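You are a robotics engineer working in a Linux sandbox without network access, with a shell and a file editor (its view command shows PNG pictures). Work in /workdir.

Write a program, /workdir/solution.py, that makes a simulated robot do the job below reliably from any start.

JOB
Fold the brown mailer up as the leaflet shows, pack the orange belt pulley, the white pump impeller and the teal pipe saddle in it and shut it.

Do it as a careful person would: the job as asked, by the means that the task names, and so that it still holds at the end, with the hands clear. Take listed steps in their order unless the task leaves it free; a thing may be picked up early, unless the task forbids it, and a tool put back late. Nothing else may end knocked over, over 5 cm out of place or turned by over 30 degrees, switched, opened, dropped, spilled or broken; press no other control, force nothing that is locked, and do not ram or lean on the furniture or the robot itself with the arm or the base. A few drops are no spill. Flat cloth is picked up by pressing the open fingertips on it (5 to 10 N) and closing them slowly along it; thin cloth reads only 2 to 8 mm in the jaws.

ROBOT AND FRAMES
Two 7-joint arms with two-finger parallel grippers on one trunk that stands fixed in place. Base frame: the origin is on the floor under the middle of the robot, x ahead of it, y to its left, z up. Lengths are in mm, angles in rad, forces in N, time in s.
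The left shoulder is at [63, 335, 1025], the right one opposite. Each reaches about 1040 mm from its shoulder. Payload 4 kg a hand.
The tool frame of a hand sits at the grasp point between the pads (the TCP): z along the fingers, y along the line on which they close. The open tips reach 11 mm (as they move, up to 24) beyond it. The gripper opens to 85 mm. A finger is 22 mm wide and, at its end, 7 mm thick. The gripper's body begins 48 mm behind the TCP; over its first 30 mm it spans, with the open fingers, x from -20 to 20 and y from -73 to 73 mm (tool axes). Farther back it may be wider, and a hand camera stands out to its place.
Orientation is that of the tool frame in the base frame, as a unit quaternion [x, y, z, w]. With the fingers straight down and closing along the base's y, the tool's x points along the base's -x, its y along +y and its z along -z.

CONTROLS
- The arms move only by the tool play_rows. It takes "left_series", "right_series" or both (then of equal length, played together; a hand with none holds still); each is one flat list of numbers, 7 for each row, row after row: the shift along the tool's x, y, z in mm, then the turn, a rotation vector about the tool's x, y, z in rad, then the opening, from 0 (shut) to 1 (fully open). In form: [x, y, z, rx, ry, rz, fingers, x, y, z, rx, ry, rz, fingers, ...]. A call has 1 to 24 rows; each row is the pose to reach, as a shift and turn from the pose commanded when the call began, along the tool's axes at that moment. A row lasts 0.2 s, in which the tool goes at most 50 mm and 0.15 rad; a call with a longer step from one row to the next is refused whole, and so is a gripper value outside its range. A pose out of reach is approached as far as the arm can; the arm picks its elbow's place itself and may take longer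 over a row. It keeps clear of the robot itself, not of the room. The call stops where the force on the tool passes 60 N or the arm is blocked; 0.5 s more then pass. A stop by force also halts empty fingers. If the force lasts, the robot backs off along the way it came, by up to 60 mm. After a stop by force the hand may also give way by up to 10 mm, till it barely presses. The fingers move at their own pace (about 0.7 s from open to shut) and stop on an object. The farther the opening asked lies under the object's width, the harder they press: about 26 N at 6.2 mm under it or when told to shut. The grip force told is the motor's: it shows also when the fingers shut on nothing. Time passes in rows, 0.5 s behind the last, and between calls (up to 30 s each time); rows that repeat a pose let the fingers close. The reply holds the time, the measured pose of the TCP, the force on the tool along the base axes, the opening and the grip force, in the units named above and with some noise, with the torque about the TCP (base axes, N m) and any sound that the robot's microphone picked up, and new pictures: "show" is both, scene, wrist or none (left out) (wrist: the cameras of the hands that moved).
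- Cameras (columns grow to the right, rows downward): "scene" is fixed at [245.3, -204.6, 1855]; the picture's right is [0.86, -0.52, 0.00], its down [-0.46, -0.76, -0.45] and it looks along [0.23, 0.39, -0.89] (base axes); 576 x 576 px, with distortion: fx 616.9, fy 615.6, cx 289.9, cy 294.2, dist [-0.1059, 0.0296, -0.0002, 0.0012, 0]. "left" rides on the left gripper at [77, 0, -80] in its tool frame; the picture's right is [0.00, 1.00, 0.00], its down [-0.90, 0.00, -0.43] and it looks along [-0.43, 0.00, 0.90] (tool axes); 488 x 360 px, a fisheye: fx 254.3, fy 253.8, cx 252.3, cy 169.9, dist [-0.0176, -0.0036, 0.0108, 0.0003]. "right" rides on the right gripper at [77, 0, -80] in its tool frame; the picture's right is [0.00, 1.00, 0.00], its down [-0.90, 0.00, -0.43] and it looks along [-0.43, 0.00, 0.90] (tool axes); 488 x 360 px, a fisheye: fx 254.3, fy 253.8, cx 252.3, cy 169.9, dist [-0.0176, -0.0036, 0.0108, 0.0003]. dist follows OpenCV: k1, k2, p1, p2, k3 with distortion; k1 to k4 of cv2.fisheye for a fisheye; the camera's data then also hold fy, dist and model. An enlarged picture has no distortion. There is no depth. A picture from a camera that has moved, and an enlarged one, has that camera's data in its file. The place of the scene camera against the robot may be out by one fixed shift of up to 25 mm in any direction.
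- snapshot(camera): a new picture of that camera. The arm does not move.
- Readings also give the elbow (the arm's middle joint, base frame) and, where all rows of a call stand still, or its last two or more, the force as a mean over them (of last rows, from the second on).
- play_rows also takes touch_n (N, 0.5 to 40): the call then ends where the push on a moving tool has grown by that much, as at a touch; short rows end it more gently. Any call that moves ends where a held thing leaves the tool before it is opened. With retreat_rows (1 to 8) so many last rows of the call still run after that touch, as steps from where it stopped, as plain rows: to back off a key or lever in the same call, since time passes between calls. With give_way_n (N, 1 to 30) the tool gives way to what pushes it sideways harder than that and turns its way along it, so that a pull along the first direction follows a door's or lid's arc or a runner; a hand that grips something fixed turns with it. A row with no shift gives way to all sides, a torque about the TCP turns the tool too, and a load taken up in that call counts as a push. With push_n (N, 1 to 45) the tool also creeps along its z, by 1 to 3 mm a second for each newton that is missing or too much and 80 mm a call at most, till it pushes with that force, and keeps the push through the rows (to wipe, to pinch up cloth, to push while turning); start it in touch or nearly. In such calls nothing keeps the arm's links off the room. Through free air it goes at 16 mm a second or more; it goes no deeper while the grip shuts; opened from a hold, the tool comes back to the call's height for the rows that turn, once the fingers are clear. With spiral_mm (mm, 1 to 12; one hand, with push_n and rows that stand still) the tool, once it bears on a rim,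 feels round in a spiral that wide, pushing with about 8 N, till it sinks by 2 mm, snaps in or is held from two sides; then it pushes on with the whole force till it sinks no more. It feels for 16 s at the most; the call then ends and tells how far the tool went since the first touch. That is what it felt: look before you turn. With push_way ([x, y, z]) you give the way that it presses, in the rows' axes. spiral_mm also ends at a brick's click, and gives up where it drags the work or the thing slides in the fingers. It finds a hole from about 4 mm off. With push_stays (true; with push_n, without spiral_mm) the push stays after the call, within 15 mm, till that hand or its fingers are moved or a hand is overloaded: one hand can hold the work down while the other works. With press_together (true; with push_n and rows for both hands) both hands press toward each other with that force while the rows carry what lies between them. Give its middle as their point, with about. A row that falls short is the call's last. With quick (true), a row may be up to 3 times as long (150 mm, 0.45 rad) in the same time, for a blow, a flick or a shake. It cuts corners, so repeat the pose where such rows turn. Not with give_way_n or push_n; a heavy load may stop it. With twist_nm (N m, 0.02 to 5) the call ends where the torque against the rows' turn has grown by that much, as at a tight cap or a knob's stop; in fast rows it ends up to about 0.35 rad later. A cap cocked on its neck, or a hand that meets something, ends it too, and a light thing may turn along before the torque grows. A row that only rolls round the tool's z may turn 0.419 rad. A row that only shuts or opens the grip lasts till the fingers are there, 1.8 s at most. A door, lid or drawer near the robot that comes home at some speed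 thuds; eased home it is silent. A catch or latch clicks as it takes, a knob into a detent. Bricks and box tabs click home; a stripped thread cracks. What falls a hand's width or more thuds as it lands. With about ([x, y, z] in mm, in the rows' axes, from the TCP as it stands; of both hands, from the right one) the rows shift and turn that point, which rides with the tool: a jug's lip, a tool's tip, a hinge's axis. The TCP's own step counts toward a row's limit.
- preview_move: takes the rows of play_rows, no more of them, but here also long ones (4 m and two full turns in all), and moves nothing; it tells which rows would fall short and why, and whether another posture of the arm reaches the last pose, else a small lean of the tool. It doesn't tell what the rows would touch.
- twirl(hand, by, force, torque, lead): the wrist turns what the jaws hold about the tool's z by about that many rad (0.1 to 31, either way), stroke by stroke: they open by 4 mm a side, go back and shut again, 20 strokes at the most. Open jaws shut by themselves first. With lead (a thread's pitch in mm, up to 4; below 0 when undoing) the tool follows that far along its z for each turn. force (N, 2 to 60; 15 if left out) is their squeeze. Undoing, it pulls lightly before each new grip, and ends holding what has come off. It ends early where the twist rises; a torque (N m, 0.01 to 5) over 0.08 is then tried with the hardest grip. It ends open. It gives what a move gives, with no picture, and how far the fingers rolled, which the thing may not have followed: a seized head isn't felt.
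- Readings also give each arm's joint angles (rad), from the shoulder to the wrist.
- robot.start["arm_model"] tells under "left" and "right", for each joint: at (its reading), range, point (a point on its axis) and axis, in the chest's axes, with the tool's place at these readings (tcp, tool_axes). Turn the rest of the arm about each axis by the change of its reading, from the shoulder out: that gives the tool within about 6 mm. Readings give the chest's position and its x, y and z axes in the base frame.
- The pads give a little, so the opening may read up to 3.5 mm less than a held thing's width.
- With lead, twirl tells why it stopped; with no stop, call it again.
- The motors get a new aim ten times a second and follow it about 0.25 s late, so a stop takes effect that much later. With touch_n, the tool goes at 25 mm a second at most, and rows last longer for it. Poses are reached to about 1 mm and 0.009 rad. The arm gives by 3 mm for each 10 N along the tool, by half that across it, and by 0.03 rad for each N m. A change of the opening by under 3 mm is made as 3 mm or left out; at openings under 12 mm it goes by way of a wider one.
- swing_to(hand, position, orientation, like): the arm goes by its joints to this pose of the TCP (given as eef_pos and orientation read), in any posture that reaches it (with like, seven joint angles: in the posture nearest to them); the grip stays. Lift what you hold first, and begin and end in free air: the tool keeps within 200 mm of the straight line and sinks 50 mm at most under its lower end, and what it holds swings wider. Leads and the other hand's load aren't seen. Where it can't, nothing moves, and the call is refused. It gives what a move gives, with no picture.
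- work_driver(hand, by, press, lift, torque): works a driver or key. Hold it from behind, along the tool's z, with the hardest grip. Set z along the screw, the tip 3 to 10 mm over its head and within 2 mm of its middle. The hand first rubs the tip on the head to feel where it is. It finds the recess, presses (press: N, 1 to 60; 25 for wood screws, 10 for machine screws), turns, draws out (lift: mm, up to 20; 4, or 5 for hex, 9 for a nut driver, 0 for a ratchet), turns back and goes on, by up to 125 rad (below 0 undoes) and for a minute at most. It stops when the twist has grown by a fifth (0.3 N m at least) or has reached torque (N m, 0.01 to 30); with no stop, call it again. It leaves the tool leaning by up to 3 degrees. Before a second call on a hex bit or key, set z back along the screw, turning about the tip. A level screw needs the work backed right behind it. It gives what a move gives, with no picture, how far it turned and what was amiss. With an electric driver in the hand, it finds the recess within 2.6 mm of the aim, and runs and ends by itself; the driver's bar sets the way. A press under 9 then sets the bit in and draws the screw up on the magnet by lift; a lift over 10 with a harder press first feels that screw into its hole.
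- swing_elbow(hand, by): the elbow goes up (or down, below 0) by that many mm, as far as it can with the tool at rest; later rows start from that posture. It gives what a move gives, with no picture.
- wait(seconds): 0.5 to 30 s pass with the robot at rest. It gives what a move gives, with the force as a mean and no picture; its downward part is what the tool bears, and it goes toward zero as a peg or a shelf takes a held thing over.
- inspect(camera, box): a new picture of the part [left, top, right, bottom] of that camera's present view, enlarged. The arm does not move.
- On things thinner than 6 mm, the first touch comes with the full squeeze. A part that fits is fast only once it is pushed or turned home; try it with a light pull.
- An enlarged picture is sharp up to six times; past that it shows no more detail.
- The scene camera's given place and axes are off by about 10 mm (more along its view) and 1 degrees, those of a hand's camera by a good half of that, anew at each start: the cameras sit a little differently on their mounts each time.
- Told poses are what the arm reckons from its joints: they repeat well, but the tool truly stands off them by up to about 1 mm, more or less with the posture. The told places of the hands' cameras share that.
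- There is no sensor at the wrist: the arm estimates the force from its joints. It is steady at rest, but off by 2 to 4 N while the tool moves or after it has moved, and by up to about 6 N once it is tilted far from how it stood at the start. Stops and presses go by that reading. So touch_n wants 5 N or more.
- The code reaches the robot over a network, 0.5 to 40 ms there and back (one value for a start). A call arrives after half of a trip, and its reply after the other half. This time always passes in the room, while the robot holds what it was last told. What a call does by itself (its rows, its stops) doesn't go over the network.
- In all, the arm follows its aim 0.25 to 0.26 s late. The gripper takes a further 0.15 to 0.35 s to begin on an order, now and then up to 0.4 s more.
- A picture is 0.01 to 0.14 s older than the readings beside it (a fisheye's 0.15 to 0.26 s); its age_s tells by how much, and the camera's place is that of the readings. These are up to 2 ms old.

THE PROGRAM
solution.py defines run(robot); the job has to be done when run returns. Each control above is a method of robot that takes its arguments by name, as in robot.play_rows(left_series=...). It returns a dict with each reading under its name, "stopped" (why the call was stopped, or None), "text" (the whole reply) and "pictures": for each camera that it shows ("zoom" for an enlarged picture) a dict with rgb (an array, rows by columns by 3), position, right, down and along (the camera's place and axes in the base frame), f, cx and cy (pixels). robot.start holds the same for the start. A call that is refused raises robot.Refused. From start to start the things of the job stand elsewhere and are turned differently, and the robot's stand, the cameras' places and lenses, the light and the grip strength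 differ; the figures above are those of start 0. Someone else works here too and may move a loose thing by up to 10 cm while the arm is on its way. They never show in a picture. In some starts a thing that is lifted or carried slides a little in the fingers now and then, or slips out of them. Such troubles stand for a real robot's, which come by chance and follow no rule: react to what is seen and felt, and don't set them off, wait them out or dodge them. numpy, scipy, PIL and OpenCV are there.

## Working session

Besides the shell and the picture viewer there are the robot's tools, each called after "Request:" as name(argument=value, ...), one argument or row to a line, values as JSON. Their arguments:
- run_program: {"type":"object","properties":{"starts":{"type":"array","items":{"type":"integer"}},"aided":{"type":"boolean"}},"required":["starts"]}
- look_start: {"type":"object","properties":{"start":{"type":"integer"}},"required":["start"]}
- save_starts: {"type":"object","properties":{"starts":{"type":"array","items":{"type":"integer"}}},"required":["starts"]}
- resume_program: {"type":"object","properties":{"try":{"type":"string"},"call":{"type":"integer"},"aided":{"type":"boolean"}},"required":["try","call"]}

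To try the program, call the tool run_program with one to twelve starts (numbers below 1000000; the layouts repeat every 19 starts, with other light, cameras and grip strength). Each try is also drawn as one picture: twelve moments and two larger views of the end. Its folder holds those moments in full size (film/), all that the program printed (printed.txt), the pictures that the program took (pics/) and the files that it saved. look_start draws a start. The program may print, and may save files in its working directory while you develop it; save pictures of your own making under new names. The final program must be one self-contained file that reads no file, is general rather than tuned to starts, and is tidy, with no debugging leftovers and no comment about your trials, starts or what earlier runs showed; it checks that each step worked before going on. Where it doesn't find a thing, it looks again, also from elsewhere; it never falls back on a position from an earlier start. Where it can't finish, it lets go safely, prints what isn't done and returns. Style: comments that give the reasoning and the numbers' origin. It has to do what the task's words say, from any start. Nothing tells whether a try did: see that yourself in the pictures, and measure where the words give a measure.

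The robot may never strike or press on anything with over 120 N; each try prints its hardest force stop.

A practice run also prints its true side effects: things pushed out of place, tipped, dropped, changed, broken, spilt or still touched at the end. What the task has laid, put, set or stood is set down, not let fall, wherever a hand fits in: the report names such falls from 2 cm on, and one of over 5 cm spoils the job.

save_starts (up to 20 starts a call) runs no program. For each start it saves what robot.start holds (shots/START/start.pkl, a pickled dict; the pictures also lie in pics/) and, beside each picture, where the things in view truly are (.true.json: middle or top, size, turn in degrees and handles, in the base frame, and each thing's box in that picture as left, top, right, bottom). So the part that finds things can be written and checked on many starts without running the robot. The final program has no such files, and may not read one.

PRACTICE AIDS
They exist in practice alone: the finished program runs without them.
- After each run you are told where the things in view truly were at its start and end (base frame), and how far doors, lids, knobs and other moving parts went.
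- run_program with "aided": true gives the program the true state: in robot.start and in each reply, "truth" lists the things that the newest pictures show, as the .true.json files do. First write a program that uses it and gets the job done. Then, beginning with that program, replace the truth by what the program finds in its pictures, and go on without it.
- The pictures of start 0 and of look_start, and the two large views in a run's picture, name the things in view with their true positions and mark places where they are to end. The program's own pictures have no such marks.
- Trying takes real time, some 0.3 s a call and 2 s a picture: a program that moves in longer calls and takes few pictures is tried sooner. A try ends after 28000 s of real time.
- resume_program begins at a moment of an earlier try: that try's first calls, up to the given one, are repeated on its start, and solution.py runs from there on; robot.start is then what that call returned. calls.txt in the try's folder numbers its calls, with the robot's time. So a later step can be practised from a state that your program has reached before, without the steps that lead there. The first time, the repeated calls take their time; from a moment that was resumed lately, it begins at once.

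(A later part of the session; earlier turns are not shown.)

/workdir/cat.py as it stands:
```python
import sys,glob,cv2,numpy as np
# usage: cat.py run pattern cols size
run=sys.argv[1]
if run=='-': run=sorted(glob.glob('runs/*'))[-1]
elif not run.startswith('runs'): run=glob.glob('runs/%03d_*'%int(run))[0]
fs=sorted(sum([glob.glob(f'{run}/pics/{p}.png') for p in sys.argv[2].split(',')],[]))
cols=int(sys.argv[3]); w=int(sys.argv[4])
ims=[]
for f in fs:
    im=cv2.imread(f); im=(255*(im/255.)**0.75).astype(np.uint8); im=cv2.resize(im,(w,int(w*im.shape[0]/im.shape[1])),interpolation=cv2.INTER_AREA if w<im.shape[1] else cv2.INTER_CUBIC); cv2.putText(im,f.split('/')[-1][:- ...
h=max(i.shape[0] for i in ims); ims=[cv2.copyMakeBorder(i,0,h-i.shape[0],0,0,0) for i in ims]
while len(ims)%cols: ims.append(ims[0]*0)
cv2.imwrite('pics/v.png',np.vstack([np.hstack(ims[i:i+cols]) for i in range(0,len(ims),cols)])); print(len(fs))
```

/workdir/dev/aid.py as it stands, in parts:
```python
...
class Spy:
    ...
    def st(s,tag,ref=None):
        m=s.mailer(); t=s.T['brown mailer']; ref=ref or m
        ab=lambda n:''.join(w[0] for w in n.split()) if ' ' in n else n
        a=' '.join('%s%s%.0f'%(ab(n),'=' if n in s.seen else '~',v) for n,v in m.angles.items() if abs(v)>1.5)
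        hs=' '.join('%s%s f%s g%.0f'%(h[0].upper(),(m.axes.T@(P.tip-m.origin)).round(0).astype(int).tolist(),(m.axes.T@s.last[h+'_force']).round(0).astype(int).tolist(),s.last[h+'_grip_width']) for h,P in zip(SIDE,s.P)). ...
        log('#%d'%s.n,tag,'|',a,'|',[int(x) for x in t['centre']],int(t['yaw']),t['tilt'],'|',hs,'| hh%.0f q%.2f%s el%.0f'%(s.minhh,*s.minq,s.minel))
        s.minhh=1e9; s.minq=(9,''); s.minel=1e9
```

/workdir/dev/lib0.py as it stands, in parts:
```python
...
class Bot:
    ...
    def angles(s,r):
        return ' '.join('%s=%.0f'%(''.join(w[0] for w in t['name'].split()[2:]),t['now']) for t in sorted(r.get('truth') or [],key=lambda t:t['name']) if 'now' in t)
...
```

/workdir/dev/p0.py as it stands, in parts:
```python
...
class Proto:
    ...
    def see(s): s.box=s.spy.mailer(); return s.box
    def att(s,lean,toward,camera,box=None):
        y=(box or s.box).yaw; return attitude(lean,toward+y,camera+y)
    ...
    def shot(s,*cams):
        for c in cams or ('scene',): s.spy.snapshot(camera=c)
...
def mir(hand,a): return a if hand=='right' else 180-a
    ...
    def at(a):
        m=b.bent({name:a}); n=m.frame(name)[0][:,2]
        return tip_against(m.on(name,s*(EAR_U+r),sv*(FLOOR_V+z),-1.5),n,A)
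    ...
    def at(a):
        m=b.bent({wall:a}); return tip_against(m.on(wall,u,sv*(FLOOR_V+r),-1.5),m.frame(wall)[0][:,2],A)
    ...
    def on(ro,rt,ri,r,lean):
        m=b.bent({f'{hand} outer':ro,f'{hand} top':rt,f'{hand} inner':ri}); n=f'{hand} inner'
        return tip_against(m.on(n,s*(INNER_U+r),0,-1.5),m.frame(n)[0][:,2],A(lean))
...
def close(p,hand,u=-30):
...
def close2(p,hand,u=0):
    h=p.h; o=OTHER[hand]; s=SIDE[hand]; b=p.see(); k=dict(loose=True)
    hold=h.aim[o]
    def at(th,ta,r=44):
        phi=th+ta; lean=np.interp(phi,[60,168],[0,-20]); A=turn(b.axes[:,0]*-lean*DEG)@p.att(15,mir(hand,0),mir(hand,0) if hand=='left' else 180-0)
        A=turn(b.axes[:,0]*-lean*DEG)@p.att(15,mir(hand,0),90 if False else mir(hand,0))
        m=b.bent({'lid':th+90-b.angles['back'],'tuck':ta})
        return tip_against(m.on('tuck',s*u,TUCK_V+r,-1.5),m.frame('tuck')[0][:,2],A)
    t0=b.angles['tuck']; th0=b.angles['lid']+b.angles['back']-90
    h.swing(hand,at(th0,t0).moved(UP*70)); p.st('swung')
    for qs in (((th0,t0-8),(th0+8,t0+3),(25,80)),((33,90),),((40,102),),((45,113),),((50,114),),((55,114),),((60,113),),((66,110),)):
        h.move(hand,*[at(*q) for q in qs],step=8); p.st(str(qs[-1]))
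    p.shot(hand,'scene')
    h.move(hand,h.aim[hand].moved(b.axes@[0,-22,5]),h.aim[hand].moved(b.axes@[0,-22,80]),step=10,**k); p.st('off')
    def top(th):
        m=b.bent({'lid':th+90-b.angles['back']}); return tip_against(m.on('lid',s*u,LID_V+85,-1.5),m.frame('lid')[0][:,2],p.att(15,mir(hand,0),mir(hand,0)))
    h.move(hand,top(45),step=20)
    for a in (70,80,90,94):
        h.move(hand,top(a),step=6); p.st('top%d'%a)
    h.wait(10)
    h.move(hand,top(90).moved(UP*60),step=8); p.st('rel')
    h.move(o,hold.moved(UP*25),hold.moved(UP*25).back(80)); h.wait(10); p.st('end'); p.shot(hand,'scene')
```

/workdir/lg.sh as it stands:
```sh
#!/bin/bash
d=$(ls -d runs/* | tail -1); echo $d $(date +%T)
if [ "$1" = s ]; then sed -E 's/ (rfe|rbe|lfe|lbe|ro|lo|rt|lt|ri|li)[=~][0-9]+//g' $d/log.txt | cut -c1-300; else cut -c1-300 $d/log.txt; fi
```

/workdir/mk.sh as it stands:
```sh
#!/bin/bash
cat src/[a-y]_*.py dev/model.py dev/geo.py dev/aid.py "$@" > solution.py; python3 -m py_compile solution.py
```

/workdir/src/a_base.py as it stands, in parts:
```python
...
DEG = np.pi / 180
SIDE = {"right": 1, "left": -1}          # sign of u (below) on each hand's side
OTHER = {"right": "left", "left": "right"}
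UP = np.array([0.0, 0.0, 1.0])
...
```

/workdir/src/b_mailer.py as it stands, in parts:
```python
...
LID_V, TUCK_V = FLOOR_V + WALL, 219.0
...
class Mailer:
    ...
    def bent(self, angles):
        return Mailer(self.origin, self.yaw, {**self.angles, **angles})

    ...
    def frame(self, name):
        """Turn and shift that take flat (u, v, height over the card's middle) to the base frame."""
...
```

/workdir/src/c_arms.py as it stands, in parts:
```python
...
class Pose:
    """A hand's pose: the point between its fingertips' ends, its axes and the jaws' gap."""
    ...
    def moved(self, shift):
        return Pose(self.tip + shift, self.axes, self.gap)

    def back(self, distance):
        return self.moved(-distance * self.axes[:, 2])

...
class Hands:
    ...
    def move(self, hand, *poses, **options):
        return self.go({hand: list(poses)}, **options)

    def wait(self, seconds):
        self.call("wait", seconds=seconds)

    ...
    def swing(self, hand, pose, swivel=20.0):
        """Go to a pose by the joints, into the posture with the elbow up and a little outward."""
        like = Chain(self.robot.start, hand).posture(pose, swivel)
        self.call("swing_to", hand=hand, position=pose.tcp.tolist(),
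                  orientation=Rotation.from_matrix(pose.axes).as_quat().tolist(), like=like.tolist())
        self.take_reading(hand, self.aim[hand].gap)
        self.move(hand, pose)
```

```bash
cd /workdir && ./lg.sh s; python3 cat.py - '*' 3 400
```

```text
runs/053_start15 04:18:16
#184 pinched | front=90 back=89 lid=5 | [445, 158, 742] -91 0 | R[85,-14,46] f[-1,-1,0] g10 L[-284,-24,190] f[1,0,-1] g0 | hh75 q0.23l7 el1324
#185 moved | front=90 back=89 lid=5 | [490, 138, 742] -91 0 | R[84,-14,46] f[-3,1,-3] g10 L[-303,-70,190] f[1,0,-2] g0 | hh281 q0.45l4 el1321
#187 swung | front=90 back=89 lid=5 | [489, 138, 742] -91 0 | R[84,-14,46] f[-2,-1,-2] g10 L[-191,43,206] f[1,2,-1] g30 | hh231 q0.29l6 el1176
#188 in | front=90 back=89 lid=5 | [489, 139, 742] -91 0 | R[85,-14,46] f[-2,-1,-2] g10 L[-50,43,206] f[0,2,0] g30 | hh116 q0.58l6 el1203
#190 pinched | front=90 back=89 lid=5 | [490, 138, 742] -91 0 | R[85,-14,46] f[-2,-1,-2] g10 L[-50,42,206] f[0,2,0] g3 | hh125 q0.58l6 el1203
#191 tuck40 | front=90 back=89 lid=8 tuck=37 | [491, 138, 742] -91 0 | R[84,-15,46] f[-2,0,-1] g10 L[-50,16,196] f[1,1,-1] g3 | hh107 q0.68l6 el1188
#192 tuck90 | front=90 back=89 lid=7 tuck=88 | [491, 138, 742] -91 0 | R[85,-15,46] f[-3,2,-4] g10 L[-51,6,166] f[1,0,3] g3 | hh88 q0.79r4 el1134
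#193 tuck125 | front=90 back~89 lid=8 tuck=124 lw=-12 | [491, 138, 742] -91 0 | R[84,-15,46] f[-2,0,-3] g10 L[-50,14,145] f[0,0,4] g3 | hh87 q0.77l2 el1087
#196 back | front=90 back=89 lid=6 tuck=68 | [490, 138, 742] -91 0 | R[84,-15,46] f[-1,-2,-2] g10 L[-51,8,179] f[1,3,1] g3 | hh87 q0.77l2 el1087
#197 out | front=90 back=89 lid=6 tuck=68 | [490, 138, 742] -91 0 | R[84,-15,46] f[-1,-2,-2] g10 L[-190,8,178] f[2,2,-1] g24 | hh217 q0.44l6 el1150
#199 swung | front=90 back=89 lid=6 tuck=68 | [489, 138, 742] -91 0 | R[84,-14,46] f[-2,-2,-2] g10 L[-181,81,138] f[1,3,1] g0 | hh229 q0.39l6 el1188
#201 left wing 40 | front=90 back~89 lid~6 tuck~68 lw=32 | [487, 139, 742] -90 0 | R[85,-13,46] f[-2,-3,-3] g10 L[-110,37,95] f[-2,3,0] g0 | hh151 q0.47l7 el1190
#202 left wing 100 | front~90 back~89 lid~6 tuck~68 lw=98 | [489, 138, 742] -90 0 | R[85,-15,46] f[2,-3,-3] g10 L[-75,4,94] f[-2,4,0] g0 | hh105 q0.77l4 el1237
#203 left wing 153 | front~90 back~89 lid=5 tuck~68 lw=153 | [490, 138, 743] -91 1 | R[85,-15,46] f[0,1,-1] g10 L[-41,19,97] f[-1,0,-1] g0 | hh85 q0.65l4 el1237
#205 rel | front=90 back=90 lid=5 tuck=68 lw=90 | [490, 138, 742] -91 0 | R[84,-15,46] f[-1,-1,-2] g10 L[-189,21,105] f[1,1,0] g0 | hh85 q0.64l6 el1218
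#207 unpinched | front~90 back~90 lid~5 tuck~68 lw=90 | [490, 138, 741] -91 0 | R[205,-53,127] f[-2,-1,-4] g30 L[-189,21,105] f[1,1,0] g0 | hh354 q0.46r4 el1218
#211 pinched | front=90 back=90 lid=5 tuck=68 lw=90 | [489, 137, 741] -91 0 | R[204,-52,127] f[-1,-3,-1] g30 L[-86,-14,46] f[1,0,-1] g10 | hh150 q0.19l4 el1349
#213 swung | front=90 back=90 lid=5 tuck=68 lw=90 | [489, 137, 742] -91 0 | R[181,80,139] f[-2,0,-2] g0 L[-85,-14,46] f[1,0,-1] g10 | hh229 q0.21l4 el1243
#215 right wing 40 | front=90 back~90 lid~5 tuck~68 rw=36 lw=90 | [487, 137, 742] -92 0 | R[110,35,94] f[-1,2,-3] g0 L[-85,-14,46] f[1,0,0] g10 | hh151 q0.21l4 el1219
#216 right wing 100 | front~90 back~90 lid~5 tuck~68 rw=98 lw=90 | [488, 138, 742] -92 0 | R[75,3,94] f[2,2,-5] g0 L[-85,-15,46] f[-1,-1,-1] g10 | hh105 q0.21l4 el1221
#217 right wing 153 | front~90 back~90 lid=5 tuck~68 rw=152 lw=90 | [490, 138, 742] -91 0 | R[42,19,98] f[0,-2,-4] g0 L[-84,-15,46] f[-1,1,-1] g10 | hh85 q0.21l4 el1222
#219 rel | front=90 back=90 lid=5 tuck~68 rw=89 lw=90 | [489, 138, 742] -91 0 | R[190,20,106] f[-1,-3,-3] g0 L[-85,-14,46] f[0,0,-1] g10 | hh85 q0.21l4 el1222
#221 unpinched | front~90 back~90 lid~5 tuck~68 rw=89 lw=90 | [489, 138, 741] -91 0 | R[189,20,105] f[-1,-4,-4] g0 L[-204,-52,127] f[0,0,-2] g30 | hh354 q0.15l4 el1247
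#225 held | front=90 back=90 lid=5 tuck=68 rw=89 lw=90 | [489, 138, 741] -91 0 | R[190,20,106] f[-1,-2,0] g0 L[-91,0,68] f[-1,-8,28] g0 | hh272 q0.67l4 el1247
#227 swung | front=90 back=90 lid=7 tuck=71 rw=88 lw=90 | [560, 74, 741] -63 0 | R[-94,-22,256] f[-2,-2,-2] g0 L[-171,8,55] f[2,1,-1] g0 | hh70 q0.59r7 el1344
#228 (25, 80) | front=90 back=90 lid=7 tuck=71 rw=88 lw=90 | [560, 74, 741] -63 0 | R[-115,-61,152] f[-4,-2,-2] g0 L[-171,8,55] f[2,0,-1] g0 | hh65 q0.45r7 el1349
#229 (33, 90) | front=90 back=90 lid=7 tuck=71 rw=88 lw=90 | [560, 74, 741] -63 0 | R[-120,-71,132] f[-1,-1,-3] g0 L[-171,9,55] f[2,0,-1] g0 | hh71 q0.35r7 el1349
#230 (40, 102) | front=90 back=90 lid=7 tuck=71 rw=88 lw=90 | [560, 74, 741] -63 0 | R[-119,-72,112] f[-2,-2,-2] g0 L[-171,8,55] f[2,0,-1] g0 | hh76 q0.28r7 el1349
#231 (45, 113) | front=90 back=90 lid=7 tuck=71 rw=88 lw=90 | [560, 74, 741] -63 0 | R[-116,-70,99] f[-1,-2,-4] g0 L[-171,9,55] f[2,0,-1] g0 | hh77 q0.28r7 el1349
#232 (50, 114) | front=90 back=90 lid=7 tuck=71 rw=88 lw=90 | [560, 74, 741] -63 0 | R[-116,-70,90] f[-3,-1,-3] g0 L[-171,9,55] f[2,0,-1] g0 | hh78 q0.31r7 el1349
#233 (55, 114) | front=90 back=90 lid=7 tuck=71 rw~88 lw=90 | [560, 74, 741] -63 0 | R[-116,-72,82] f[-3,1,-4] g0 L[-171,8,55] f[2,0,-2] g0 | hh81 q0.34r7 el1349
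#234 (60, 113) | front=90 back=90 lid=7 tuck=71 rw~88 lw=90 | [560, 74, 741] -63 0 | R[-116,-74,74] f[-2,-1,-2] g0 L[-171,8,55] f[2,0,-2] g0 | hh82 q0.33r7 el1349
#235 (66, 110) | front=90 back=90 lid=7 tuck=71 rw~88 lw=90 | [560, 74, 741] -63 0 | R[-117,-77,64] f[-3,0,-2] g0 L[-171,8,55] f[2,0,-2] g0 | hh82 q0.32r7 el1348
#238 off | front=90 back=90 lid=7 tuck=71 rw=88 lw=90 | [560, 74, 741] -63 0 | R[-127,-97,144] f[-2,-2,-2] g0 L[-171,8,55] f[2,0,-2] g0 | hh91 q0.42r7 el1349
#240 top70 | front=90 back=90 lid=8 tuck=79 rw=88 lw=90 | [567, 73, 741] -63 0 | R[-112,-54,102] f[-2,0,-2] g0 L[-175,3,55] f[2,0,-3] g0 | hh55 q0.66l4 el1324
#241 top80 | front=90 back=90 lid=8 tuck=77 rw=88 lw=90 | [568, 73, 741] -64 0 | R[-115,-62,88] f[-1,-1,1] g0 L[-176,-1,55] f[2,1,-3] g0 | hh50 q0.66l4 el1321
#242 top90 | front=90 back=90 lid=8 tuck=72 rw=88 lw=90 | [568, 73, 741] -64 0 | R[-118,-67,73] f[-1,-3,-1] g0 L[-176,-1,55] f[2,1,-3] g0 | hh48 q0.66l4 el1317
#243 top94 | front=90 back=90 lid=8 tuck=72 rw=88 lw=90 | [568, 73, 741] -64 0 | R[-118,-69,67] f[-3,-2,0] g0 L[-176,-1,55] f[2,1,-3] g0 | hh48 q0.66l4 el1315
#245 rel | front=90 back=90 lid=8 tuck=72 rw=88 lw=90 | [568, 73, 741] -64 0 | R[-117,-67,134] f[-3,-2,-2] g0 L[-176,-1,55] f[2,0,-3] g0 | hh48 q0.66l4 el1315
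#247 end | front=90 back=90 lid=8 tuck=72 rw=88 lw=90 | [568, 73, 741] -64 0 | R[-117,-67,133] f[-3,-2,-2] g0 L[-198,10,155] f[3,0,-2] g0 | hh72 q0.75r7 el1340
8
```

```bash
cd /workdir
python3 - <<'E'
s=open('dev/p0.py').read()
s=s.replace("""    h.swing(hand,at(th0,t0).moved(UP*70)); p.st('swung')""","""    far=at(th0,t0).moved(UP*70+b.axes[:,0]*s*260); h.move(hand,Pose(far.tip,h.aim[hand].axes,0)); h.swing(hand,far); h.move(hand,at(th0,t0).moved(UP*50),step=40); p.st('swung')""")
open('dev/p0.py','w').write(s)
E
cat > dev/e24.py <<'E'
def run(robot):
    p=Proto(robot,225,{'right':0,'left':0}); h=p.h; b=p.box; h.aim['left']=h.aim['left'].moved(-UP*13)
    close2(p,'right')
E
./mk.sh dev/p0.py dev/e24.py
```

```text
(no output)
```

Request:
resume_program(
  try="053_start15",
  call=225,
  aided=true,
)

```text
start 15: the program ran to its end; ended at 668 s after 26 calls; force stops 0; side effects: parcel flap is still touched; picture: runs/054_start15/film.png
truly, at the start (base frame, mm): brown mailer middle [479.0, 160.0, 741.0], turned -87.0 degrees; orange belt pulley middle [561.0, -141.0, 752.0], turned -89.0 degrees; brown mailer inside top [483.0, 160.0, 743.0], turned -87.0 degrees; white pump impeller middle [631.0, -139.0, 752.0], turned -89.0 degrees; teal pipe saddle middle [701.0, -137.0, 752.0], turned -89.0 degrees; brown mailer left outer wall middle [472.0, 282.0, 741.0], turned to -0.0 degrees (shut 90.0, open 0.0); brown mailer left back ear middle [556.0, 272.0, 741.0], turned to 0.0 degrees (shut 90.0, open 0.0); brown mailer back wall middle [564.0, 165.0, 741.0], turned to -0.0 degrees (shut 90.0, open 0.0); brown mailer left wall top middle [469.0, 320.0, 741.0], turned to -0.0 degrees (shut 90.0, open 0.0); brown mailer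 left front ear middle [389.0, 262.0, 741.0], turned to -0.0 degrees (shut 90.0, open 0.0); brown mailer front wall middle [394.0, 155.0, 741.0], turned to 0.0 degrees (shut 90.0, open 0.0); grey order tray middle [631.0, -139.0, 744.0], turned -89.0 degrees; brown mailer left inner wall middle [467.0, 356.0, 741.0], turned to -0.0 degrees (shut 90.0, open 0.0); brown mailer right inner wall middle [491.0, -36.0, 741.0], turned to -0.0 degrees (shut 90.0, open 0.0); brown mailer left lid wing middle [642.0, 272.0, 741.0], turned to 0.0 degrees (shut 90.0, open 0.0); brown mailer lid middle [648.0, 170.0, 741.0], turned to -0.0 degrees (shut 90.0, open 0.0)
truly, at the end (base frame, mm): brown mailer middle [492.0, 137.0, 742.0], turned -91.0 degrees; orange belt pulley middle [561.0, -141.0, 752.0], turned -89.0 degrees; brown mailer inside top [496.0, 137.0, 744.0], turned -91.0 degrees; white pump impeller middle [631.0, -139.0, 752.0], turned -89.0 degrees; teal pipe saddle middle [701.0, -137.0, 752.0], turned -89.0 degrees; brown mailer tuck flap middle [523.0, 137.0, 916.0], turned to 80.2 degrees (shut 90.0, open 0.0); brown mailer left lid wing middle [525.0, 214.0, 860.0], turned to 89.7 degrees (shut 90.0, open 0.0); brown mailer lid middle [549.0, 137.0, 859.0], turned to -1.9 degrees (shut 90.0, open 0.0); brown mailer right lid wing middle [524.0, 59.0, 860.0], turned to 89.1 degrees (shut 90.0, open 0.0); brown mailer left wall top middle [494.0, 222.0, 810.0], turned to 93.4 degrees (shut 90.0, open 0.0); brown mailer front wall middle [441.0, 138.0, 777.0], turned to 89.9 degrees (shut 90.0, open 0.0); brown mailer right wall top middle [492.0, 52.0, 810.0], turned to 92.0 degrees (shut 90.0, open 0.0); brown mailer left front ear middle [465.0, 222.0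, 776.0], turned to 89.5 degrees (shut 90.0, open 0.0); brown mailer left inner wall middle [493.0, 218.0, 777.0], turned to 86.0 degrees (shut 90.0, open 0.0); brown mailer left outer wall middle [493.0, 226.0, 777.0], turned to 89.6 degrees (shut 90.0, open 0.0); brown mailer back wall middle [545.0, 137.0, 776.0], turned to 89.1 degrees (shut 90.0, open 0.0)
truly, parts that move: brown mailer left outer wall turns from 90 (shut) to 0 (open) degrees: -0 at the start, -0 to 90.4 on the way, 89.6 at the end; brown mailer left back ear turns from 90 (shut) to 0 (open) degrees: 0 at the start, 0 to 90 on the way, 90 at the end; brown mailer back wall turns from 90 (shut) to 0 (open) degrees: -0 at the start, -0 to 90.9 on the way, 89.1 at the end; brown mailer left wall top turns from 90 (shut) to 0 (open) degrees: -0 at the start, -0 to 94.8 on the way, 93.4 at the end; brown mailer left front ear turns from 90 (shut) to 0 (open) degrees: -0 at the start, -0 to 90 on the way, 89.5 at the end; brown mailer front wall turns from 90 (shut) to 0 (open) degrees: 0 at the start, 0 to 90 on the way, 89.9 at the end; brown mailer left inner wall turns from 90 (shut) to 0 (open) degrees: -0 at the start, -0 to 86.1 on the way, 86 at the end; brown mailer right inner wall turns from 90 (shut) to 0 (open) degrees: -0 at the start, -0 to 87.1 on the way, 87.1 at the end
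```

```bash
cd /workdir && ./lg.sh s; python3 cat.py - '*' 3 400
```

```text
runs/054_start15 04:22:18
#229 swung | front=90 back=90 lid=5 tuck=68 rw=89 lw=90 | [490, 138, 742] -91 0 | R[-10,8,238] f[0,-1,-3] g0 L[-92,0,68] f[0,-6,30] g0 | hh59 q0.53r7 el1246
#230 (25, 80) | front=90 back=91 lid=14 tuck=91 rw=89 lw=90 | [490, 138, 742] -91 0 | R[-10,-38,153] f[-1,-1,-1] g0 L[-91,0,68] f[1,-5,29] g0 | hh69 q0.37r7 el1351
#231 (33, 90) | front=90 back=91 lid=8 tuck=72 rw=89 lw=90 | [490, 138, 742] -91 0 | R[-10,-49,132] f[-1,-1,-2] g0 L[-92,1,68] f[1,-5,29] g0 | hh74 q0.29r7 el1354
#232 (40, 102) | front=90 back~91 lid=8 tuck=76 rw=89 lw=90 | [490, 138, 742] -91 0 | R[-8,-49,113] f[-1,-2,-2] g0 L[-92,1,68] f[1,-5,29] g0 | hh79 q0.25r7 el1354
#233 (45, 113) | front=90 back~91 lid=6 tuck=82 rw=89 lw=90 | [490, 138, 741] -91 0 | R[-7,-46,100] f[-3,0,-2] g0 L[-92,1,68] f[1,-4,29] g0 | hh79 q0.24r7 el1354
#234 (50, 114) | front=90 back~91 lid=6 tuck=79 rw=89 lw=90 | [490, 138, 742] -91 0 | R[-6,-47,91] f[-2,-3,-3] g0 L[-92,1,68] f[1,-4,29] g0 | hh81 q0.25r7 el1354
#235 (55, 114) | front=90 back~91 lid=6 tuck=73 rw=89 lw=90 | [490, 138, 742] -91 0 | R[-5,-48,83] f[-2,-1,-3] g0 L[-92,1,68] f[1,-4,29] g0 | hh81 q0.27r7 el1354
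#236 (60, 113) | front=90 back~91 lid=6 tuck=72 rw=89 lw=90 | [490, 138, 742] -91 0 | R[-5,-50,74] f[-1,0,-2] g0 L[-92,1,68] f[1,-4,29] g0 | hh81 q0.32r7 el1352
#237 (66, 110) | front=90 back~91 lid=6 tuck=72 rw~89 lw=90 | [491, 138, 741] -91 0 | R[-4,-52,67] f[-1,-3,1] g0 L[-92,0,68] f[1,-4,29] g0 | hh82 q0.37r7 el1349
#240 off | front=90 back=90 lid=6 tuck=72 rw=89 lw=90 | [491, 137, 742] -91 0 | R[-4,-76,146] f[-1,-1,-3] g0 L[-93,0,68] f[1,-4,29] g0 | hh93 q0.44r7 el1354
#242 top70 | front=90 back=89 lid=5 tuck=119 rw=89 lw=90 | [491, 137, 741] -91 0 | R[-11,-24,103] f[-1,-2,1] g0 L[-93,1,68] f[-1,-2,25] g0 | hh51 q0.67l4 el1324
#243 top80 | front=90 back=90 lid=7 tuck=127 rw=89 lw=90 | [491, 137, 741] -91 0 | R[-12,-30,89] f[0,0,1] g0 L[-93,1,68] f[-1,-2,26] g0 | hh49 q0.67l4 el1322
#244 top90 | front=90 back=90 lid=5 tuck=132 rw=89 lw=90 | [491, 137, 741] -91 0 | R[-12,-36,74] f[-1,-1,-1] g0 L[-93,1,68] f[-1,-1,25] g0 | hh48 q0.67l4 el1317
#245 top94 | front=90 back=90 lid=4 tuck=134 rw=89 lw=90 | [491, 137, 741] -91 0 | R[-11,-38,68] f[0,-1,0] g0 L[-93,1,68] f[-1,-1,26] g0 | hh49 q0.67l4 el1316
#247 rel | front=90 back=89 lid=-4 tuck=79 rw=89 lw=90 | [491, 137, 741] -91 0 | R[-11,-36,134] f[-1,-3,-3] g0 L[-93,2,68] f[-1,-1,25] g0 | hh49 q0.67l4 el1316
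#249 end | front=90 back=89 lid=-2 tuck=80 rw=89 lw=90 | [492, 137, 742] -91 1 | R[-12,-36,134] f[-1,-2,-1] g0 L[-117,-3,156] f[2,1,-4] g0 | hh71 q0.75r7 el1339
4
```

```bash
cd /workdir && cat >> dev/p0.py <<'E'
def close3(p,hand,u=12):
    h=p.h; o=OTHER[hand]; s=SIDE[hand]; b=p.see(); k=dict(loose=True)
    hold=h.aim[o]
    def at(th,ta,r,lean,wider=0):
        A=p.att(lean,-90,mir(hand,0)); m=b.bent({'lid':th+90-b.angles['back'],'tuck':ta})
        B=m.on('tuck',s*u,TUCK_V+r,-1.5); n=m.frame('lid')[0][:,2]; y=b.axes@[0,np.cos(lean*DEG),np.sin(lean*DEG)]
        gap=(m.on('lid',0,TUCK_V,-1.5)-B)@n/(y@n)
        return Pose(B+y*gap/2,A,gap+wider)
    t0=b.angles['tuck']; th0=b.angles['lid']+b.angles['back']-90
    first=at(th0,t0,45,0,12)
    far=first.moved(UP*70+b.axes[:,0]*s*260); h.move(hand,Pose(far.tip,h.aim[hand].axes,0)); h.swing(hand,far); h.move(hand,first.moved(UP*30),step=40); p.st('swung')
    for qs in (((th0,t0,45,0,12),(th0+3,95,44,0,10),(th0+5,112,42,0,0)),((20,114,42,0),(30,114,42,5)),((40,115,42,10),(50,115,42,15)),((56,115,41,18),),((62,114,38,18),),((68,110,32,15),),((74,104,22,8),),((80,98,12,0),)):
        ps=[at(*q) for q in qs]
        h.move(hand,*ps,step=8,**k); p.st(str(qs[-1])+' gap%.0f'%ps[-1].gap)
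        if qs[-1][0] in (50,68): p.shot(hand,'scene')
    def top(th,a,gap):
        m=b.bent({'lid':th+90-b.angles['back']}); return Pose(m.on('lid',s*u,TUCK_V-a,-1.5)-b.axes[:,1]*gap/2,p.att(0,0,mir(hand,0)),gap)
    g=h.aim[hand].gap
    h.move(hand,top(85,50,g),step=6,**k); p.st('85')
    h.move(hand,top(80,50,g).moved(UP*25),step=6,**k); p.st('let')
    h.move(hand,top(75,15,0).moved(UP*10),top(75,15,0).moved(UP*10),step=10,**k); p.st('over')
    for a in (85,90,94):
        h.move(hand,top(a,15,0),step=4); p.st('top%d'%a)
    h.wait(10)
    h.move(hand,top(90,15,0).moved(UP*60),step=8); p.st('rel')
    h.move(o,hold.moved(UP*25),hold.moved(UP*25).back(80)); h.wait(10); p.st('end'); p.shot(hand,'scene')
E
sed -i 's/close2/close3/' dev/e24.py; ./mk.sh dev/p0.py dev/e24.py
```

```text
(no output)
```

Request:
resume_program(
  try="053_start15",
  call=225,
  aided=true,
)

```text
start 15: the program ran to its end; ended at 669 s after 28 calls; force stops 0; side effects: none; picture: runs/055_start15/film.png
truly, at the start (base frame, mm): brown mailer middle [479.0, 160.0, 741.0], turned -87.0 degrees; orange belt pulley middle [561.0, -141.0, 752.0], turned -89.0 degrees; brown mailer inside top [483.0, 160.0, 743.0], turned -87.0 degrees; white pump impeller middle [631.0, -139.0, 752.0], turned -89.0 degrees; teal pipe saddle middle [701.0, -137.0, 752.0], turned -89.0 degrees; brown mailer left outer wall middle [472.0, 282.0, 741.0], turned to -0.0 degrees (shut 90.0, open 0.0); brown mailer left back ear middle [556.0, 272.0, 741.0], turned to 0.0 degrees (shut 90.0, open 0.0); brown mailer back wall middle [564.0, 165.0, 741.0], turned to -0.0 degrees (shut 90.0, open 0.0); brown mailer left wall top middle [469.0, 320.0, 741.0], turned to -0.0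 degrees (shut 90.0, open 0.0); brown mailer left front ear middle [389.0, 262.0, 741.0], turned to -0.0 degrees (shut 90.0, open 0.0); brown mailer front wall middle [394.0, 155.0, 741.0], turned to 0.0 degrees (shut 90.0, open 0.0); grey order tray middle [631.0, -139.0, 744.0], turned -89.0 degrees; brown mailer left inner wall middle [467.0, 356.0, 741.0], turned to -0.0 degrees (shut 90.0, open 0.0); brown mailer right inner wall middle [491.0, -36.0, 741.0], turned to -0.0 degrees (shut 90.0, open 0.0); brown mailer left lid wing middle [642.0, 272.0, 741.0], turned to 0.0 degrees (shut 90.0, open 0.0); brown mailer lid middle [648.0, 170.0, 741.0], turned to -0.0 degrees (shut 90.0, open 0.0)
truly, at the end (base frame, mm): brown mailer middle [490.0, 137.0, 741.0], turned -91.0 degrees; orange belt pulley middle [561.0, -141.0, 752.0], turned -89.0 degrees; white pump impeller middle [631.0, -139.0, 752.0], turned -89.0 degrees; teal pipe saddle middle [701.0, -137.0, 752.0], turned -89.0 degrees; brown mailer lid middle [490.0, 137.0, 807.0], turned to 91.5 degrees (shut 90.0, open 0.0); brown mailer right wall top middle [488.0, 52.0, 809.0], turned to 91.0 degrees (shut 90.0, open 0.0); brown mailer left wall top middle [491.0, 222.0, 809.0], turned to 93.4 degrees (shut 90.0, open 0.0); brown mailer front wall middle [438.0, 138.0, 775.0], turned to 89.3 degrees (shut 90.0, open 0.0); brown mailer tuck flap middle [441.0, 138.0, 774.0], turned to 88.1 degrees (shut 90.0, open 0.0); brown mailer right lid wing middle [490.0, 60.0, 782.0], turned to 89.2 degrees (shut 90.0, open 0.0); brown mailer right inner wall middle [488.0, 56.0, 776.0], turned to 88.4 degrees (shut 90.0, open 0.0); brown mailer right outer wall middle [488.0, 49.0, 776.0], turned to 89.6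 degrees (shut 90.0, open 0.0); brown mailer left lid wing middle [493.0, 214.0, 782.0], turned to 89.7 degrees (shut 90.0, open 0.0); brown mailer back wall middle [541.0, 136.0, 776.0], turned to 91.1 degrees (shut 90.0, open 0.0); brown mailer left outer wall middle [491.0, 226.0, 776.0], turned to 89.6 degrees (shut 90.0, open 0.0); brown mailer left inner wall middle [491.0, 219.0, 776.0], turned to 86.0 degrees (shut 90.0, open 0.0)
truly, parts that move: brown mailer left outer wall turns from 90 (shut) to 0 (open) degrees: -0 at the start, -0 to 90.4 on the way, 89.6 at the end; brown mailer left back ear turns from 90 (shut) to 0 (open) degrees: 0 at the start, 0 to 0 on the way, 0 at the end; brown mailer back wall turns from 90 (shut) to 0 (open) degrees: -0 at the start, -0 to 91.1 on the way, 91.1 at the end; brown mailer left wall top turns from 90 (shut) to 0 (open) degrees: -0 at the start, -0 to 93.4 on the way, 93.4 at the end; brown mailer left front ear turns from 90 (shut) to 0 (open) degrees: -0 at the start, -0 to 90.1 on the way, 89.9 at the end; brown mailer front wall turns from 90 (shut) to 0 (open) degrees: 0 at the start, 0 to 90 on the way, 89.3 at the end; brown mailer left inner wall turns from 90 (shut) to 0 (open) degrees: -0 at the start, -0 to 86.1 on the way, 86 at the end; brown mailer right inner wall turns from 90 (shut) to 0 (open) degrees: -0 at the start, -0 to 88.4 on the way, 88.4 at the end
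```

```bash
cd /workdir && ./lg.sh s; python3 cat.py - '*' 3 400
```

```text
runs/055_start15 04:24:59
#229 swung | front=90 back=90 lid=5 tuck=68 rw=89 lw=90 | [490, 138, 742] -91 0 | R[13,22,212] f[-1,-4,0] g54 L[-92,0,68] f[0,-6,30] g0 | hh76 q0.46r6 el1246
#230 (9.700000000000003, 112, 42, 0, 0) gap42 | front=90 back=90 lid=11 tuck=109 rw=89 lw=90 | [490, 138, 741] -91 0 | R[12,19,147] f[-1,-3,2] g42 L[-92,0,68] f[1,-5,30] g0 | hh57 q0.49r7 el1270
#231 (30, 114, 42, 5) gap45 | front=90 back=91 lid=27 tuck=114 rw=89 lw=90 | [490, 138, 741] -91 0 | R[12,-1,125] f[-2,-1,3] g45 L[-92,1,68] f[0,-5,29] g0 | hh41 q0.36r7 el1294
#232 (50, 115, 42, 15) gap49 | front=90 back=91 lid=47 tuck=114 rw=89 lw=90 | [490, 138, 741] -91 0 | R[12,-13,100] f[-3,-2,1] g51 L[-92,1,68] f[0,-5,29] g0 | hh44 q0.15r7 el1316
#235 (56, 115, 41, 18) gap50 | front=90 back=91 lid=53 tuck=114 rw=89 lw=90 | [490, 138, 741] -91 0 | R[12,-15,93] f[-1,-4,1] g51 L[-92,1,68] f[0,-4,29] g0 | hh49 q0.08r7 el1318
#236 (62, 114, 38, 18) gap51 | front=90 back=91 lid=58 tuck=113 rw=89 lw=90 | [490, 138, 741] -91 0 | R[12,-16,88] f[-1,-4,3] g51 L[-92,1,68] f[0,-4,29] g0 | hh49 q0.10r7 el1319
#237 (68, 110, 32, 15) gap53 | front=90 back=91 lid=64 tuck=107 rw=89 lw=90 | [490, 138, 741] -91 0 | R[12,-18,83] f[-4,-3,3] g55 L[-92,1,68] f[1,-4,29] g0 | hh45 q0.15r7 el1312
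#240 (74, 104, 22, 8) gap57 | front=90 back=91 lid=71 tuck=104 rw=89 lw=90 | [491, 138, 741] -91 0 | R[12,-19,80] f[-1,-6,3] g58 L[-92,0,68] f[1,-4,29] g0 | hh35 q0.29r7 el1296
#241 (80, 98, 12, 0) gap78 | front=90 back=90 lid=76 tuck=101 rw=89 lw=90 | [491, 137, 741] -91 0 | R[12,-9,76] f[0,-3,2] g80 L[-93,1,68] f[0,-3,28] g0 | hh25 q0.43r7 el1263
#242 85 | front=90 back=91 lid=83 tuck=96 rw=89 lw=90 | [490, 137, 741] -91 0 | R[12,-34,76] f[-1,-1,3] g80 L[-93,2,68] f[0,-3,29] g0 | hh35 q0.38r7 el1278
#243 let | front=90 back=91 lid=83 tuck=96 rw=89 lw=90 | [490, 137, 741] -91 0 | R[11,-36,104] f[-1,-3,-1] g79 L[-93,2,68] f[0,-3,29] g0 | hh36 q0.40r7 el1289
#244 over | front=90 back=91 lid=83 tuck=96 rw=89 lw=90 | [491, 137, 741] -91 0 | R[12,-30,102] f[1,-3,-1] g0 L[-93,1,68] f[0,-3,29] g0 | hh36 q0.40r7 el1288
#245 top85 | front=90 back=91 lid=84 tuck=95 rw=89 lw=90 | [491, 137, 741] -91 0 | R[12,-33,79] f[1,-1,0] g0 L[-93,1,68] f[0,-3,29] g0 | hh33 q0.39r7 el1281
#246 top90 | front=89 back=91 lid=89 tuck=90 rw=89 lw=90 | [491, 137, 741] -91 0 | R[12,-33,71] f[-1,-2,2] g0 L[-93,1,68] f[0,-3,29] g0 | hh33 q0.39r7 el1278
#247 top94 | front=89 back=91 lid=92 tuck=88 rw=89 lw=90 | [491, 137, 741] -91 0 | R[12,-34,67] f[-1,-5,6] g0 L[-93,1,68] f[0,-3,28] g0 | hh33 q0.38r7 el1277
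#249 rel | front=89 back=91 lid=92 tuck=88 rw=89 lw=90 | [491, 137, 741] -92 0 | R[12,-34,131] f[-3,-1,0] g0 L[-93,0,68] f[0,-2,28] g0 | hh33 q0.38r7 el1277
#251 end | front=89 back=91 lid=92 tuck=88 rw=89 lw=90 | [490, 137, 741] -91 0 | R[11,-32,130] f[-2,-2,0] g0 L[-118,-1,156] f[0,-1,-2] g0 | hh58 q0.41r7 el1299
6
```

View /workdir/pics/v.png

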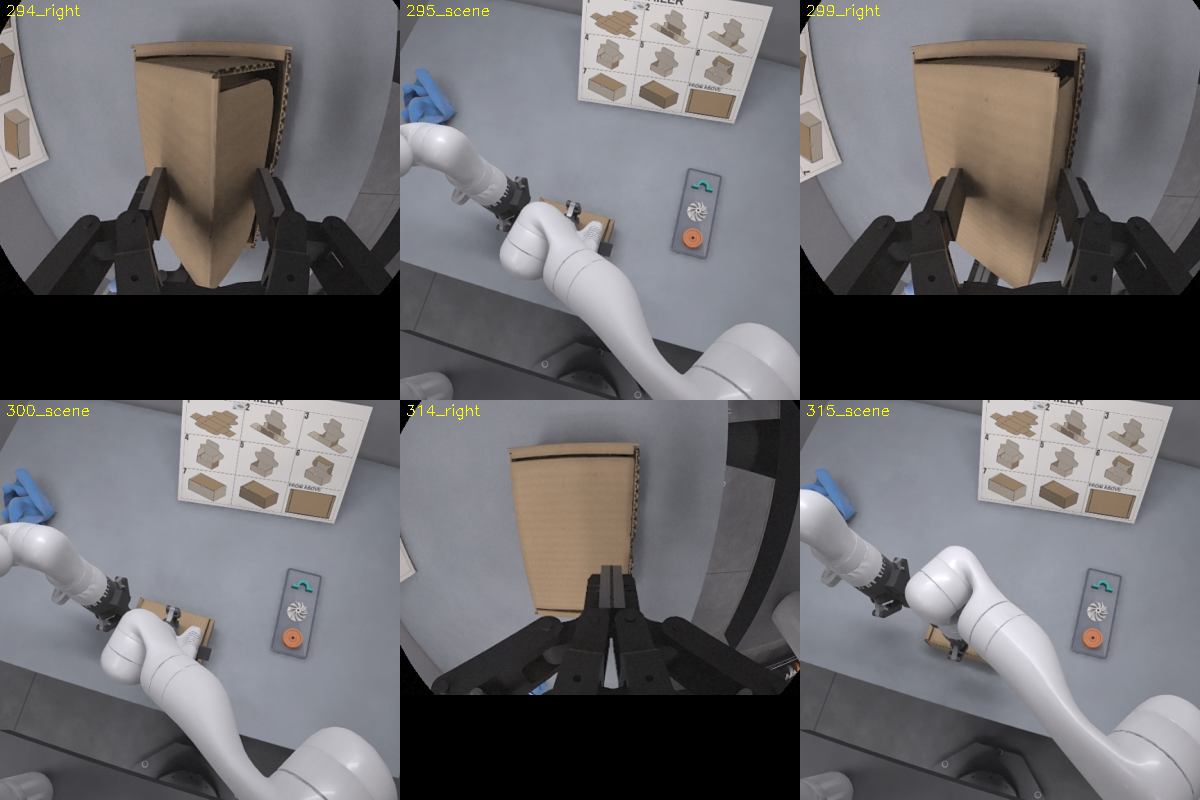

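```bash
cd /workdir
python3 truth_tab.py 2>/dev/null | head -30; cat truth_tab.py
```

```text
0 [462.0, 342.0, 741.0] [176.0, 103.0, 3.0] -117.0 [740.0, 743.0] [([661.0, -88.0, 752.0], 99.0), ([592.0, -99.0, 752.0], 99.0), ([524.0, -110.0, 752.0], 99.0)] [0.0, -0.0, 1024.9] 16
1 [349.0, 47.0, 741.0] [176.0, 103.0, 3.0] -96.0 [740.0, 743.0] [([374.0, -289.0, 752.0], -56.0), ([431.0, -249.0, 752.0], -56.0), ([489.0, -210.0, 752.0], -56.0)] [0.1, 0.1, 1024.6] 16
2 [477.0, 189.0, 741.0] [176.0, 103.0, 3.0] -72.0 [740.0, 743.0] [([555.0, -273.0, 752.0], -44.0), ([604.0, -223.0, 752.0], -44.0), ([652.0, -173.0, 752.0], -44.0)] [-0.1, 0.1, 1024.7] 16
3 [453.0, 190.0, 741.0] [176.0, 103.0, 3.0] -115.0 [740.0, 743.0] [([531.0, -239.0, 752.0], 4.0), ([526.0, -169.0, 752.0], 4.0), ([522.0, -100.0, 752.0], 4.0)] [-0.1, 0.1, 1024.9] 16
4 [456.0, 70.0, 741.0] [176.0, 103.0, 3.0] -50.0 [740.0, 743.0] [([583.0, -349.0, 752.0], -7.0), ([592.0, -279.0, 752.0], -7.0), ([601.0, -211.0, 752.0], -7.0)] [-0.1, -0.1, 1024.9] 16
5 [444.0, 212.0, 741.0] [176.0, 103.0, 3.0] -93.0 [740.0, 743.0] [([442.0, -139.0, 752.0], -95.0), ([512.0, -146.0, 752.0], -95.0), ([581.0, -152.0, 752.0], -95.0)] [0.0, 0.1, 1024.8] 16
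6 [447.0, 66.0, 741.0] [176.0, 103.0, 3.0] -102.0 [740.0, 743.0] [([626.0, -198.0, 752.0], 135.0), ([576.0, -248.0, 752.0], 135.0), ([527.0, -296.0, 752.0], 135.0)] [-0.1, 0.0, 1024.9] 16
7 [454.0, 176.0, 741.0] [176.0, 103.0, 3.0] -84.0 [740.0, 743.0] [([704.0, -168.0, 752.0], 92.0), ([634.0, -171.0, 752.0], 92.0), ([565.0, -173.0, 752.0], 92.0)] [-0.0, -0.1, 1024.8] 16
8 [390.0, 113.0, 741.0] [176.0, 103.0, 3.0] -48.0 [740.0, 743.0] [([398.0, -281.0, 752.0], 48.0), ([346.0, -234.0, 752.0], 48.0), ([295.0, -187.0, 752.0], 48.0)] [-0.1, -0.1, 1024.9] 16
9 [430.0, 183.0, 741.0] [176.0, 103.0, 3.0] -43.0 [740.0, 743.0] [([416.0, -165.0, 752.0], 5.0), ([410.0, -96.0, 752.0], 5.0), ([403.0, -26.0, 752.0], 5.0)] [-0.1, -0.1, 1024.9] 16
10 [385.0, 143.0, 741.0] [176.0, 103.0, 3.0] -36.0 [740.0, 743.0] [([521.0, -115.0, 752.0], -172.0), ([530.0, -185.0, 752.0], -172.0), ([539.0, -254.0, 752.0], -172.0)] [0.1, 0.1, 1024.6] 16
11 [450.0, 6.0, 741.0] [176.0, 103.0, 3.0] -118.0 [740.0, 743.0] [([614.0, -311.0, 752.0], 89.0), ([545.0, -309.0, 752.0], 89.0), ([475.0, -307.0, 752.0], 89.0)] [0.2, 0.1, 1024.7] 16
12 [453.0, 98.0, 741.0] [176.0, 103.0, 3.0] -48.0 [740.0, 743.0] [([599.0, -322.0, 752.0], 25.0), ([570.0, -259.0, 752.0], 25.0), ([541.0, -196.0, 752.0], 25.0)] [0.1, -0.1, 1024.8] 16
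13 [502.0, 78.0, 741.0] [176.0, 103.0, 3.0] -108.0 [740.0, 743.0] [([444.0, -357.0, 752.0], -32.0), ([481.0, -298.0, 752.0], -32.0), ([518.0, -239.0, 752.0], -32.0)] [-0.2, 0.0, 1024.8] 16
14 [416.0, 256.0, 741.0] [176.0, 103.0, 3.0] -104.0 [740.0, 743.0] [([597.0, -94.0, 752.0], -150.0), ([632.0, -155.0, 752.0], -150.0), ([667.0, -215.0, 752.0], -150.0)] [-0.0, 0.0, 1024.9] 16
15 [479.0, 160.0, 741.0] [176.0, 103.0, 3.0] -87.0 [740.0, 743.0] [([561.0, -141.0, 752.0], -89.0), ([631.0, -139.0, 752.0], -89.0), ([701.0, -137.0, 752.0], -89.0)] [0.0, -0.1, 1024.8] 16
16 [432.0, 213.0, 741.0] [176.0, 103.0, 3.0] -121.0 [740.0, 743.0] [([469.0, -156.0, 752.0], -101.0), ([538.0, -169.0, 752.0], -101.0), ([606.0, -183.0, 752.0], -101.0)] [0.2, -0.0, 1024.8] 16
17 [423.0, 126.0, 741.0] [176.0, 103.0, 3.0] -130.0 [740.0, 743.0] [([446.0, -186.0, 752.0], -90.0), ([516.0, -186.0, 752.0], -90.0), ([585.0, -185.0, 752.0], -90.0)] [-0.0, 0.0, 1024.8] 16
18 [419.0, 194.0, 741.0] [176.0, 103.0, 3.0] -153.0 [740.0, 743.0] [([502.0, -338.0, 752.0], -11.0), ([516.0, -270.0, 752.0], -11.0), ([530.0, -202.0, 752.0], -11.0)] [-0.0, -0.2, 1024.7] 16
brown mailer back wall 19 [ 0.  85.6  0.   0.1 51.5  0.   1.  -0.   0.   0.   0.   0.  90.   0. ] sd 0.5550865273562814
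brown mailer front wall 16 [  0.2 -85.4   0.    0.1 -51.5   0.   -1.    0.    0.    0.    0.    0.   90.    0. ] sd 0.6386508177382352
brown mailer inside 19 [132.  76.] sd 0.0
brown mailer left back ear 18 [-107.5   84.1    0.   -84.9   86.3    0.     0.     1.     0.  -124.2   80.4    0.    90.     0. ] sd 0.8483890613239212
brown mailer left front ear 12 [-107.4  -84.     0.   -84.9  -86.4    0.     0.     1.     0.  -124.3  -80.3    0.    90.     0. ] sd 0.9368531937410176
brown mailer left inner wall 9 [-196.4    0.2    0.  -163.1    0.3    0.     0.     1.     0.  -222.3    0.2    0.    90.     0. ] sd 1.224927275854068
brown mailer left lid wing 14 [-101.8  169.1    0.   -76.7  167.9    0.     0.     1.     0.  -127.8  178.3    0.    90.     0. ] sd 1.0019022051541513
brown mailer left outer wall 17 [-122.3   -0.1    0.   -88.3   -0.     0.     0.     1.     0.     0.     0.     0.    90.     0. ] sd 0.6842809103562328
brown mailer left wall top 15 [-159.9   -0.1    0.  -156.2    0.     0.     0.     1.     0.     0.     0.     0.    90.     0. ] sd 1.0027211010007844
brown mailer lid 18 [  0.1 169.4   0.    0.  119.5   0.    1.   -0.    0.    0.    0.    0.   90.    0. ] sd 0.884712914422952
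brown mailer right back ear 16 [107.7  84.    0.   85.   86.1   0.   -0.   -1.    0.  124.5  80.3   0.   90.    0. ] sd 0.6588834546247472
import json,glob,numpy as np,pickle
allp={}
for i in range(19):
    T={}
    for c in ['scene','left','right']:
        for t in json.load(open(f'shots/{i}/pics/000_{c}.true.json'))['things']:
            T[t['name']]=t
    m=T['brown mailer']
    s=pickle.load(open(f'shots/{i}/start.pkl','rb'))
    print(i,m['centre'],m['size'],m['yaw'],m['foot_top_z'],[ (T[n]['centre'],T[n]['yaw']) if n in T else None for n in ['orange belt pulley','white pump impeller','teal pipe saddle']], s['chest position'], len(T))
    a=np.radians(m['yaw']);R=np.array([[np.cos(a),np.sin(a),0],[-np.sin(a),np.cos(a),0],[0,0,1]])
    for n,t in T.items():
        if 'pivot' in t:
            allp.setdefault(n,[]).append(np.r_[R@(np.array(t['centre'])-m['centre']),R@(np.array(t['pivot'])-m['centre']),R@np.array(t['axis']),(R@(np.array(t['handles'][0])-m['centre']) if 'handles' in t else np.zeros(3)),t['shut_open']])
        elif n not in ['brown mailer']:
            allp.setdefault(n,[]).append(np.array(t['size']))
np.set_printoptions(precision=1,suppress=True,linewidth=200)
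for n,v in sorted(allp.items()):
    print(n,len(v),np.mean(v,0),'sd',np.std(v,0).max())
```

```bash
cd /workdir && python3 - <<'E'
import cv2,numpy as np
ims=[]
for i in range(19):
    im=cv2.imread(f'shots/{i}/pics/000_scene.png'); print(im.shape,end=''); im=cv2.resize(im,(320,320),interpolation=cv2.INTER_AREA); cv2.putText(im,str(i),(5,20),0,0.7,(0,255,255),2); ims.append(im)
ims.append(ims[0]*0)
cv2.imwrite('pics/v.png',np.vstack([np.hstack(ims[i:i+5]) for i in range(0,20,5)]))
E
cat shots/3/pics/000_scene.json shots/3/pics/000_left.json
```

```text
(576, 576, 3)(576, 576, 3)(576, 576, 3)(576, 576, 3)(576, 576, 3)(576, 576, 3)(576, 576, 3)(576, 576, 3)(576, 576, 3)(576, 576, 3)(576, 576, 3)(576, 576, 3)(576, 576, 3)(576, 576, 3)(576, 576, 3)(576, 576, 3)(576, 576, 3)(576, 576, 3)(576, 576, 3){"position": [405.5, 116.8, 1770.6], "right": [-0.5774, -0.8165, 0.0], "down": [-0.807, 0.5707, -0.1517], "along": [0.1238, -0.0876, -0.9884], "f": 401.3, "cx": 289.9, "cy": 294.2, "fy": 400.5, "dist": [-0.1059, 0.0296, -0.0002, 0.0012, 0], "model": "radial", "age_s": 0.114}{"position": [416.8, 228.1, 1068.2], "right": [-0.0002, 1.0, -0.0032], "down": [0.9019, 0.0016, 0.432], "along": [0.432, -0.0028, -0.9018], "f": 254.3, "cx": 252.3, "cy": 169.9, "fy": 253.8, "dist": [-0.0176, -0.0036, 0.0108, 0.0003], "model": "fisheye", "age_s": 0.189}
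```

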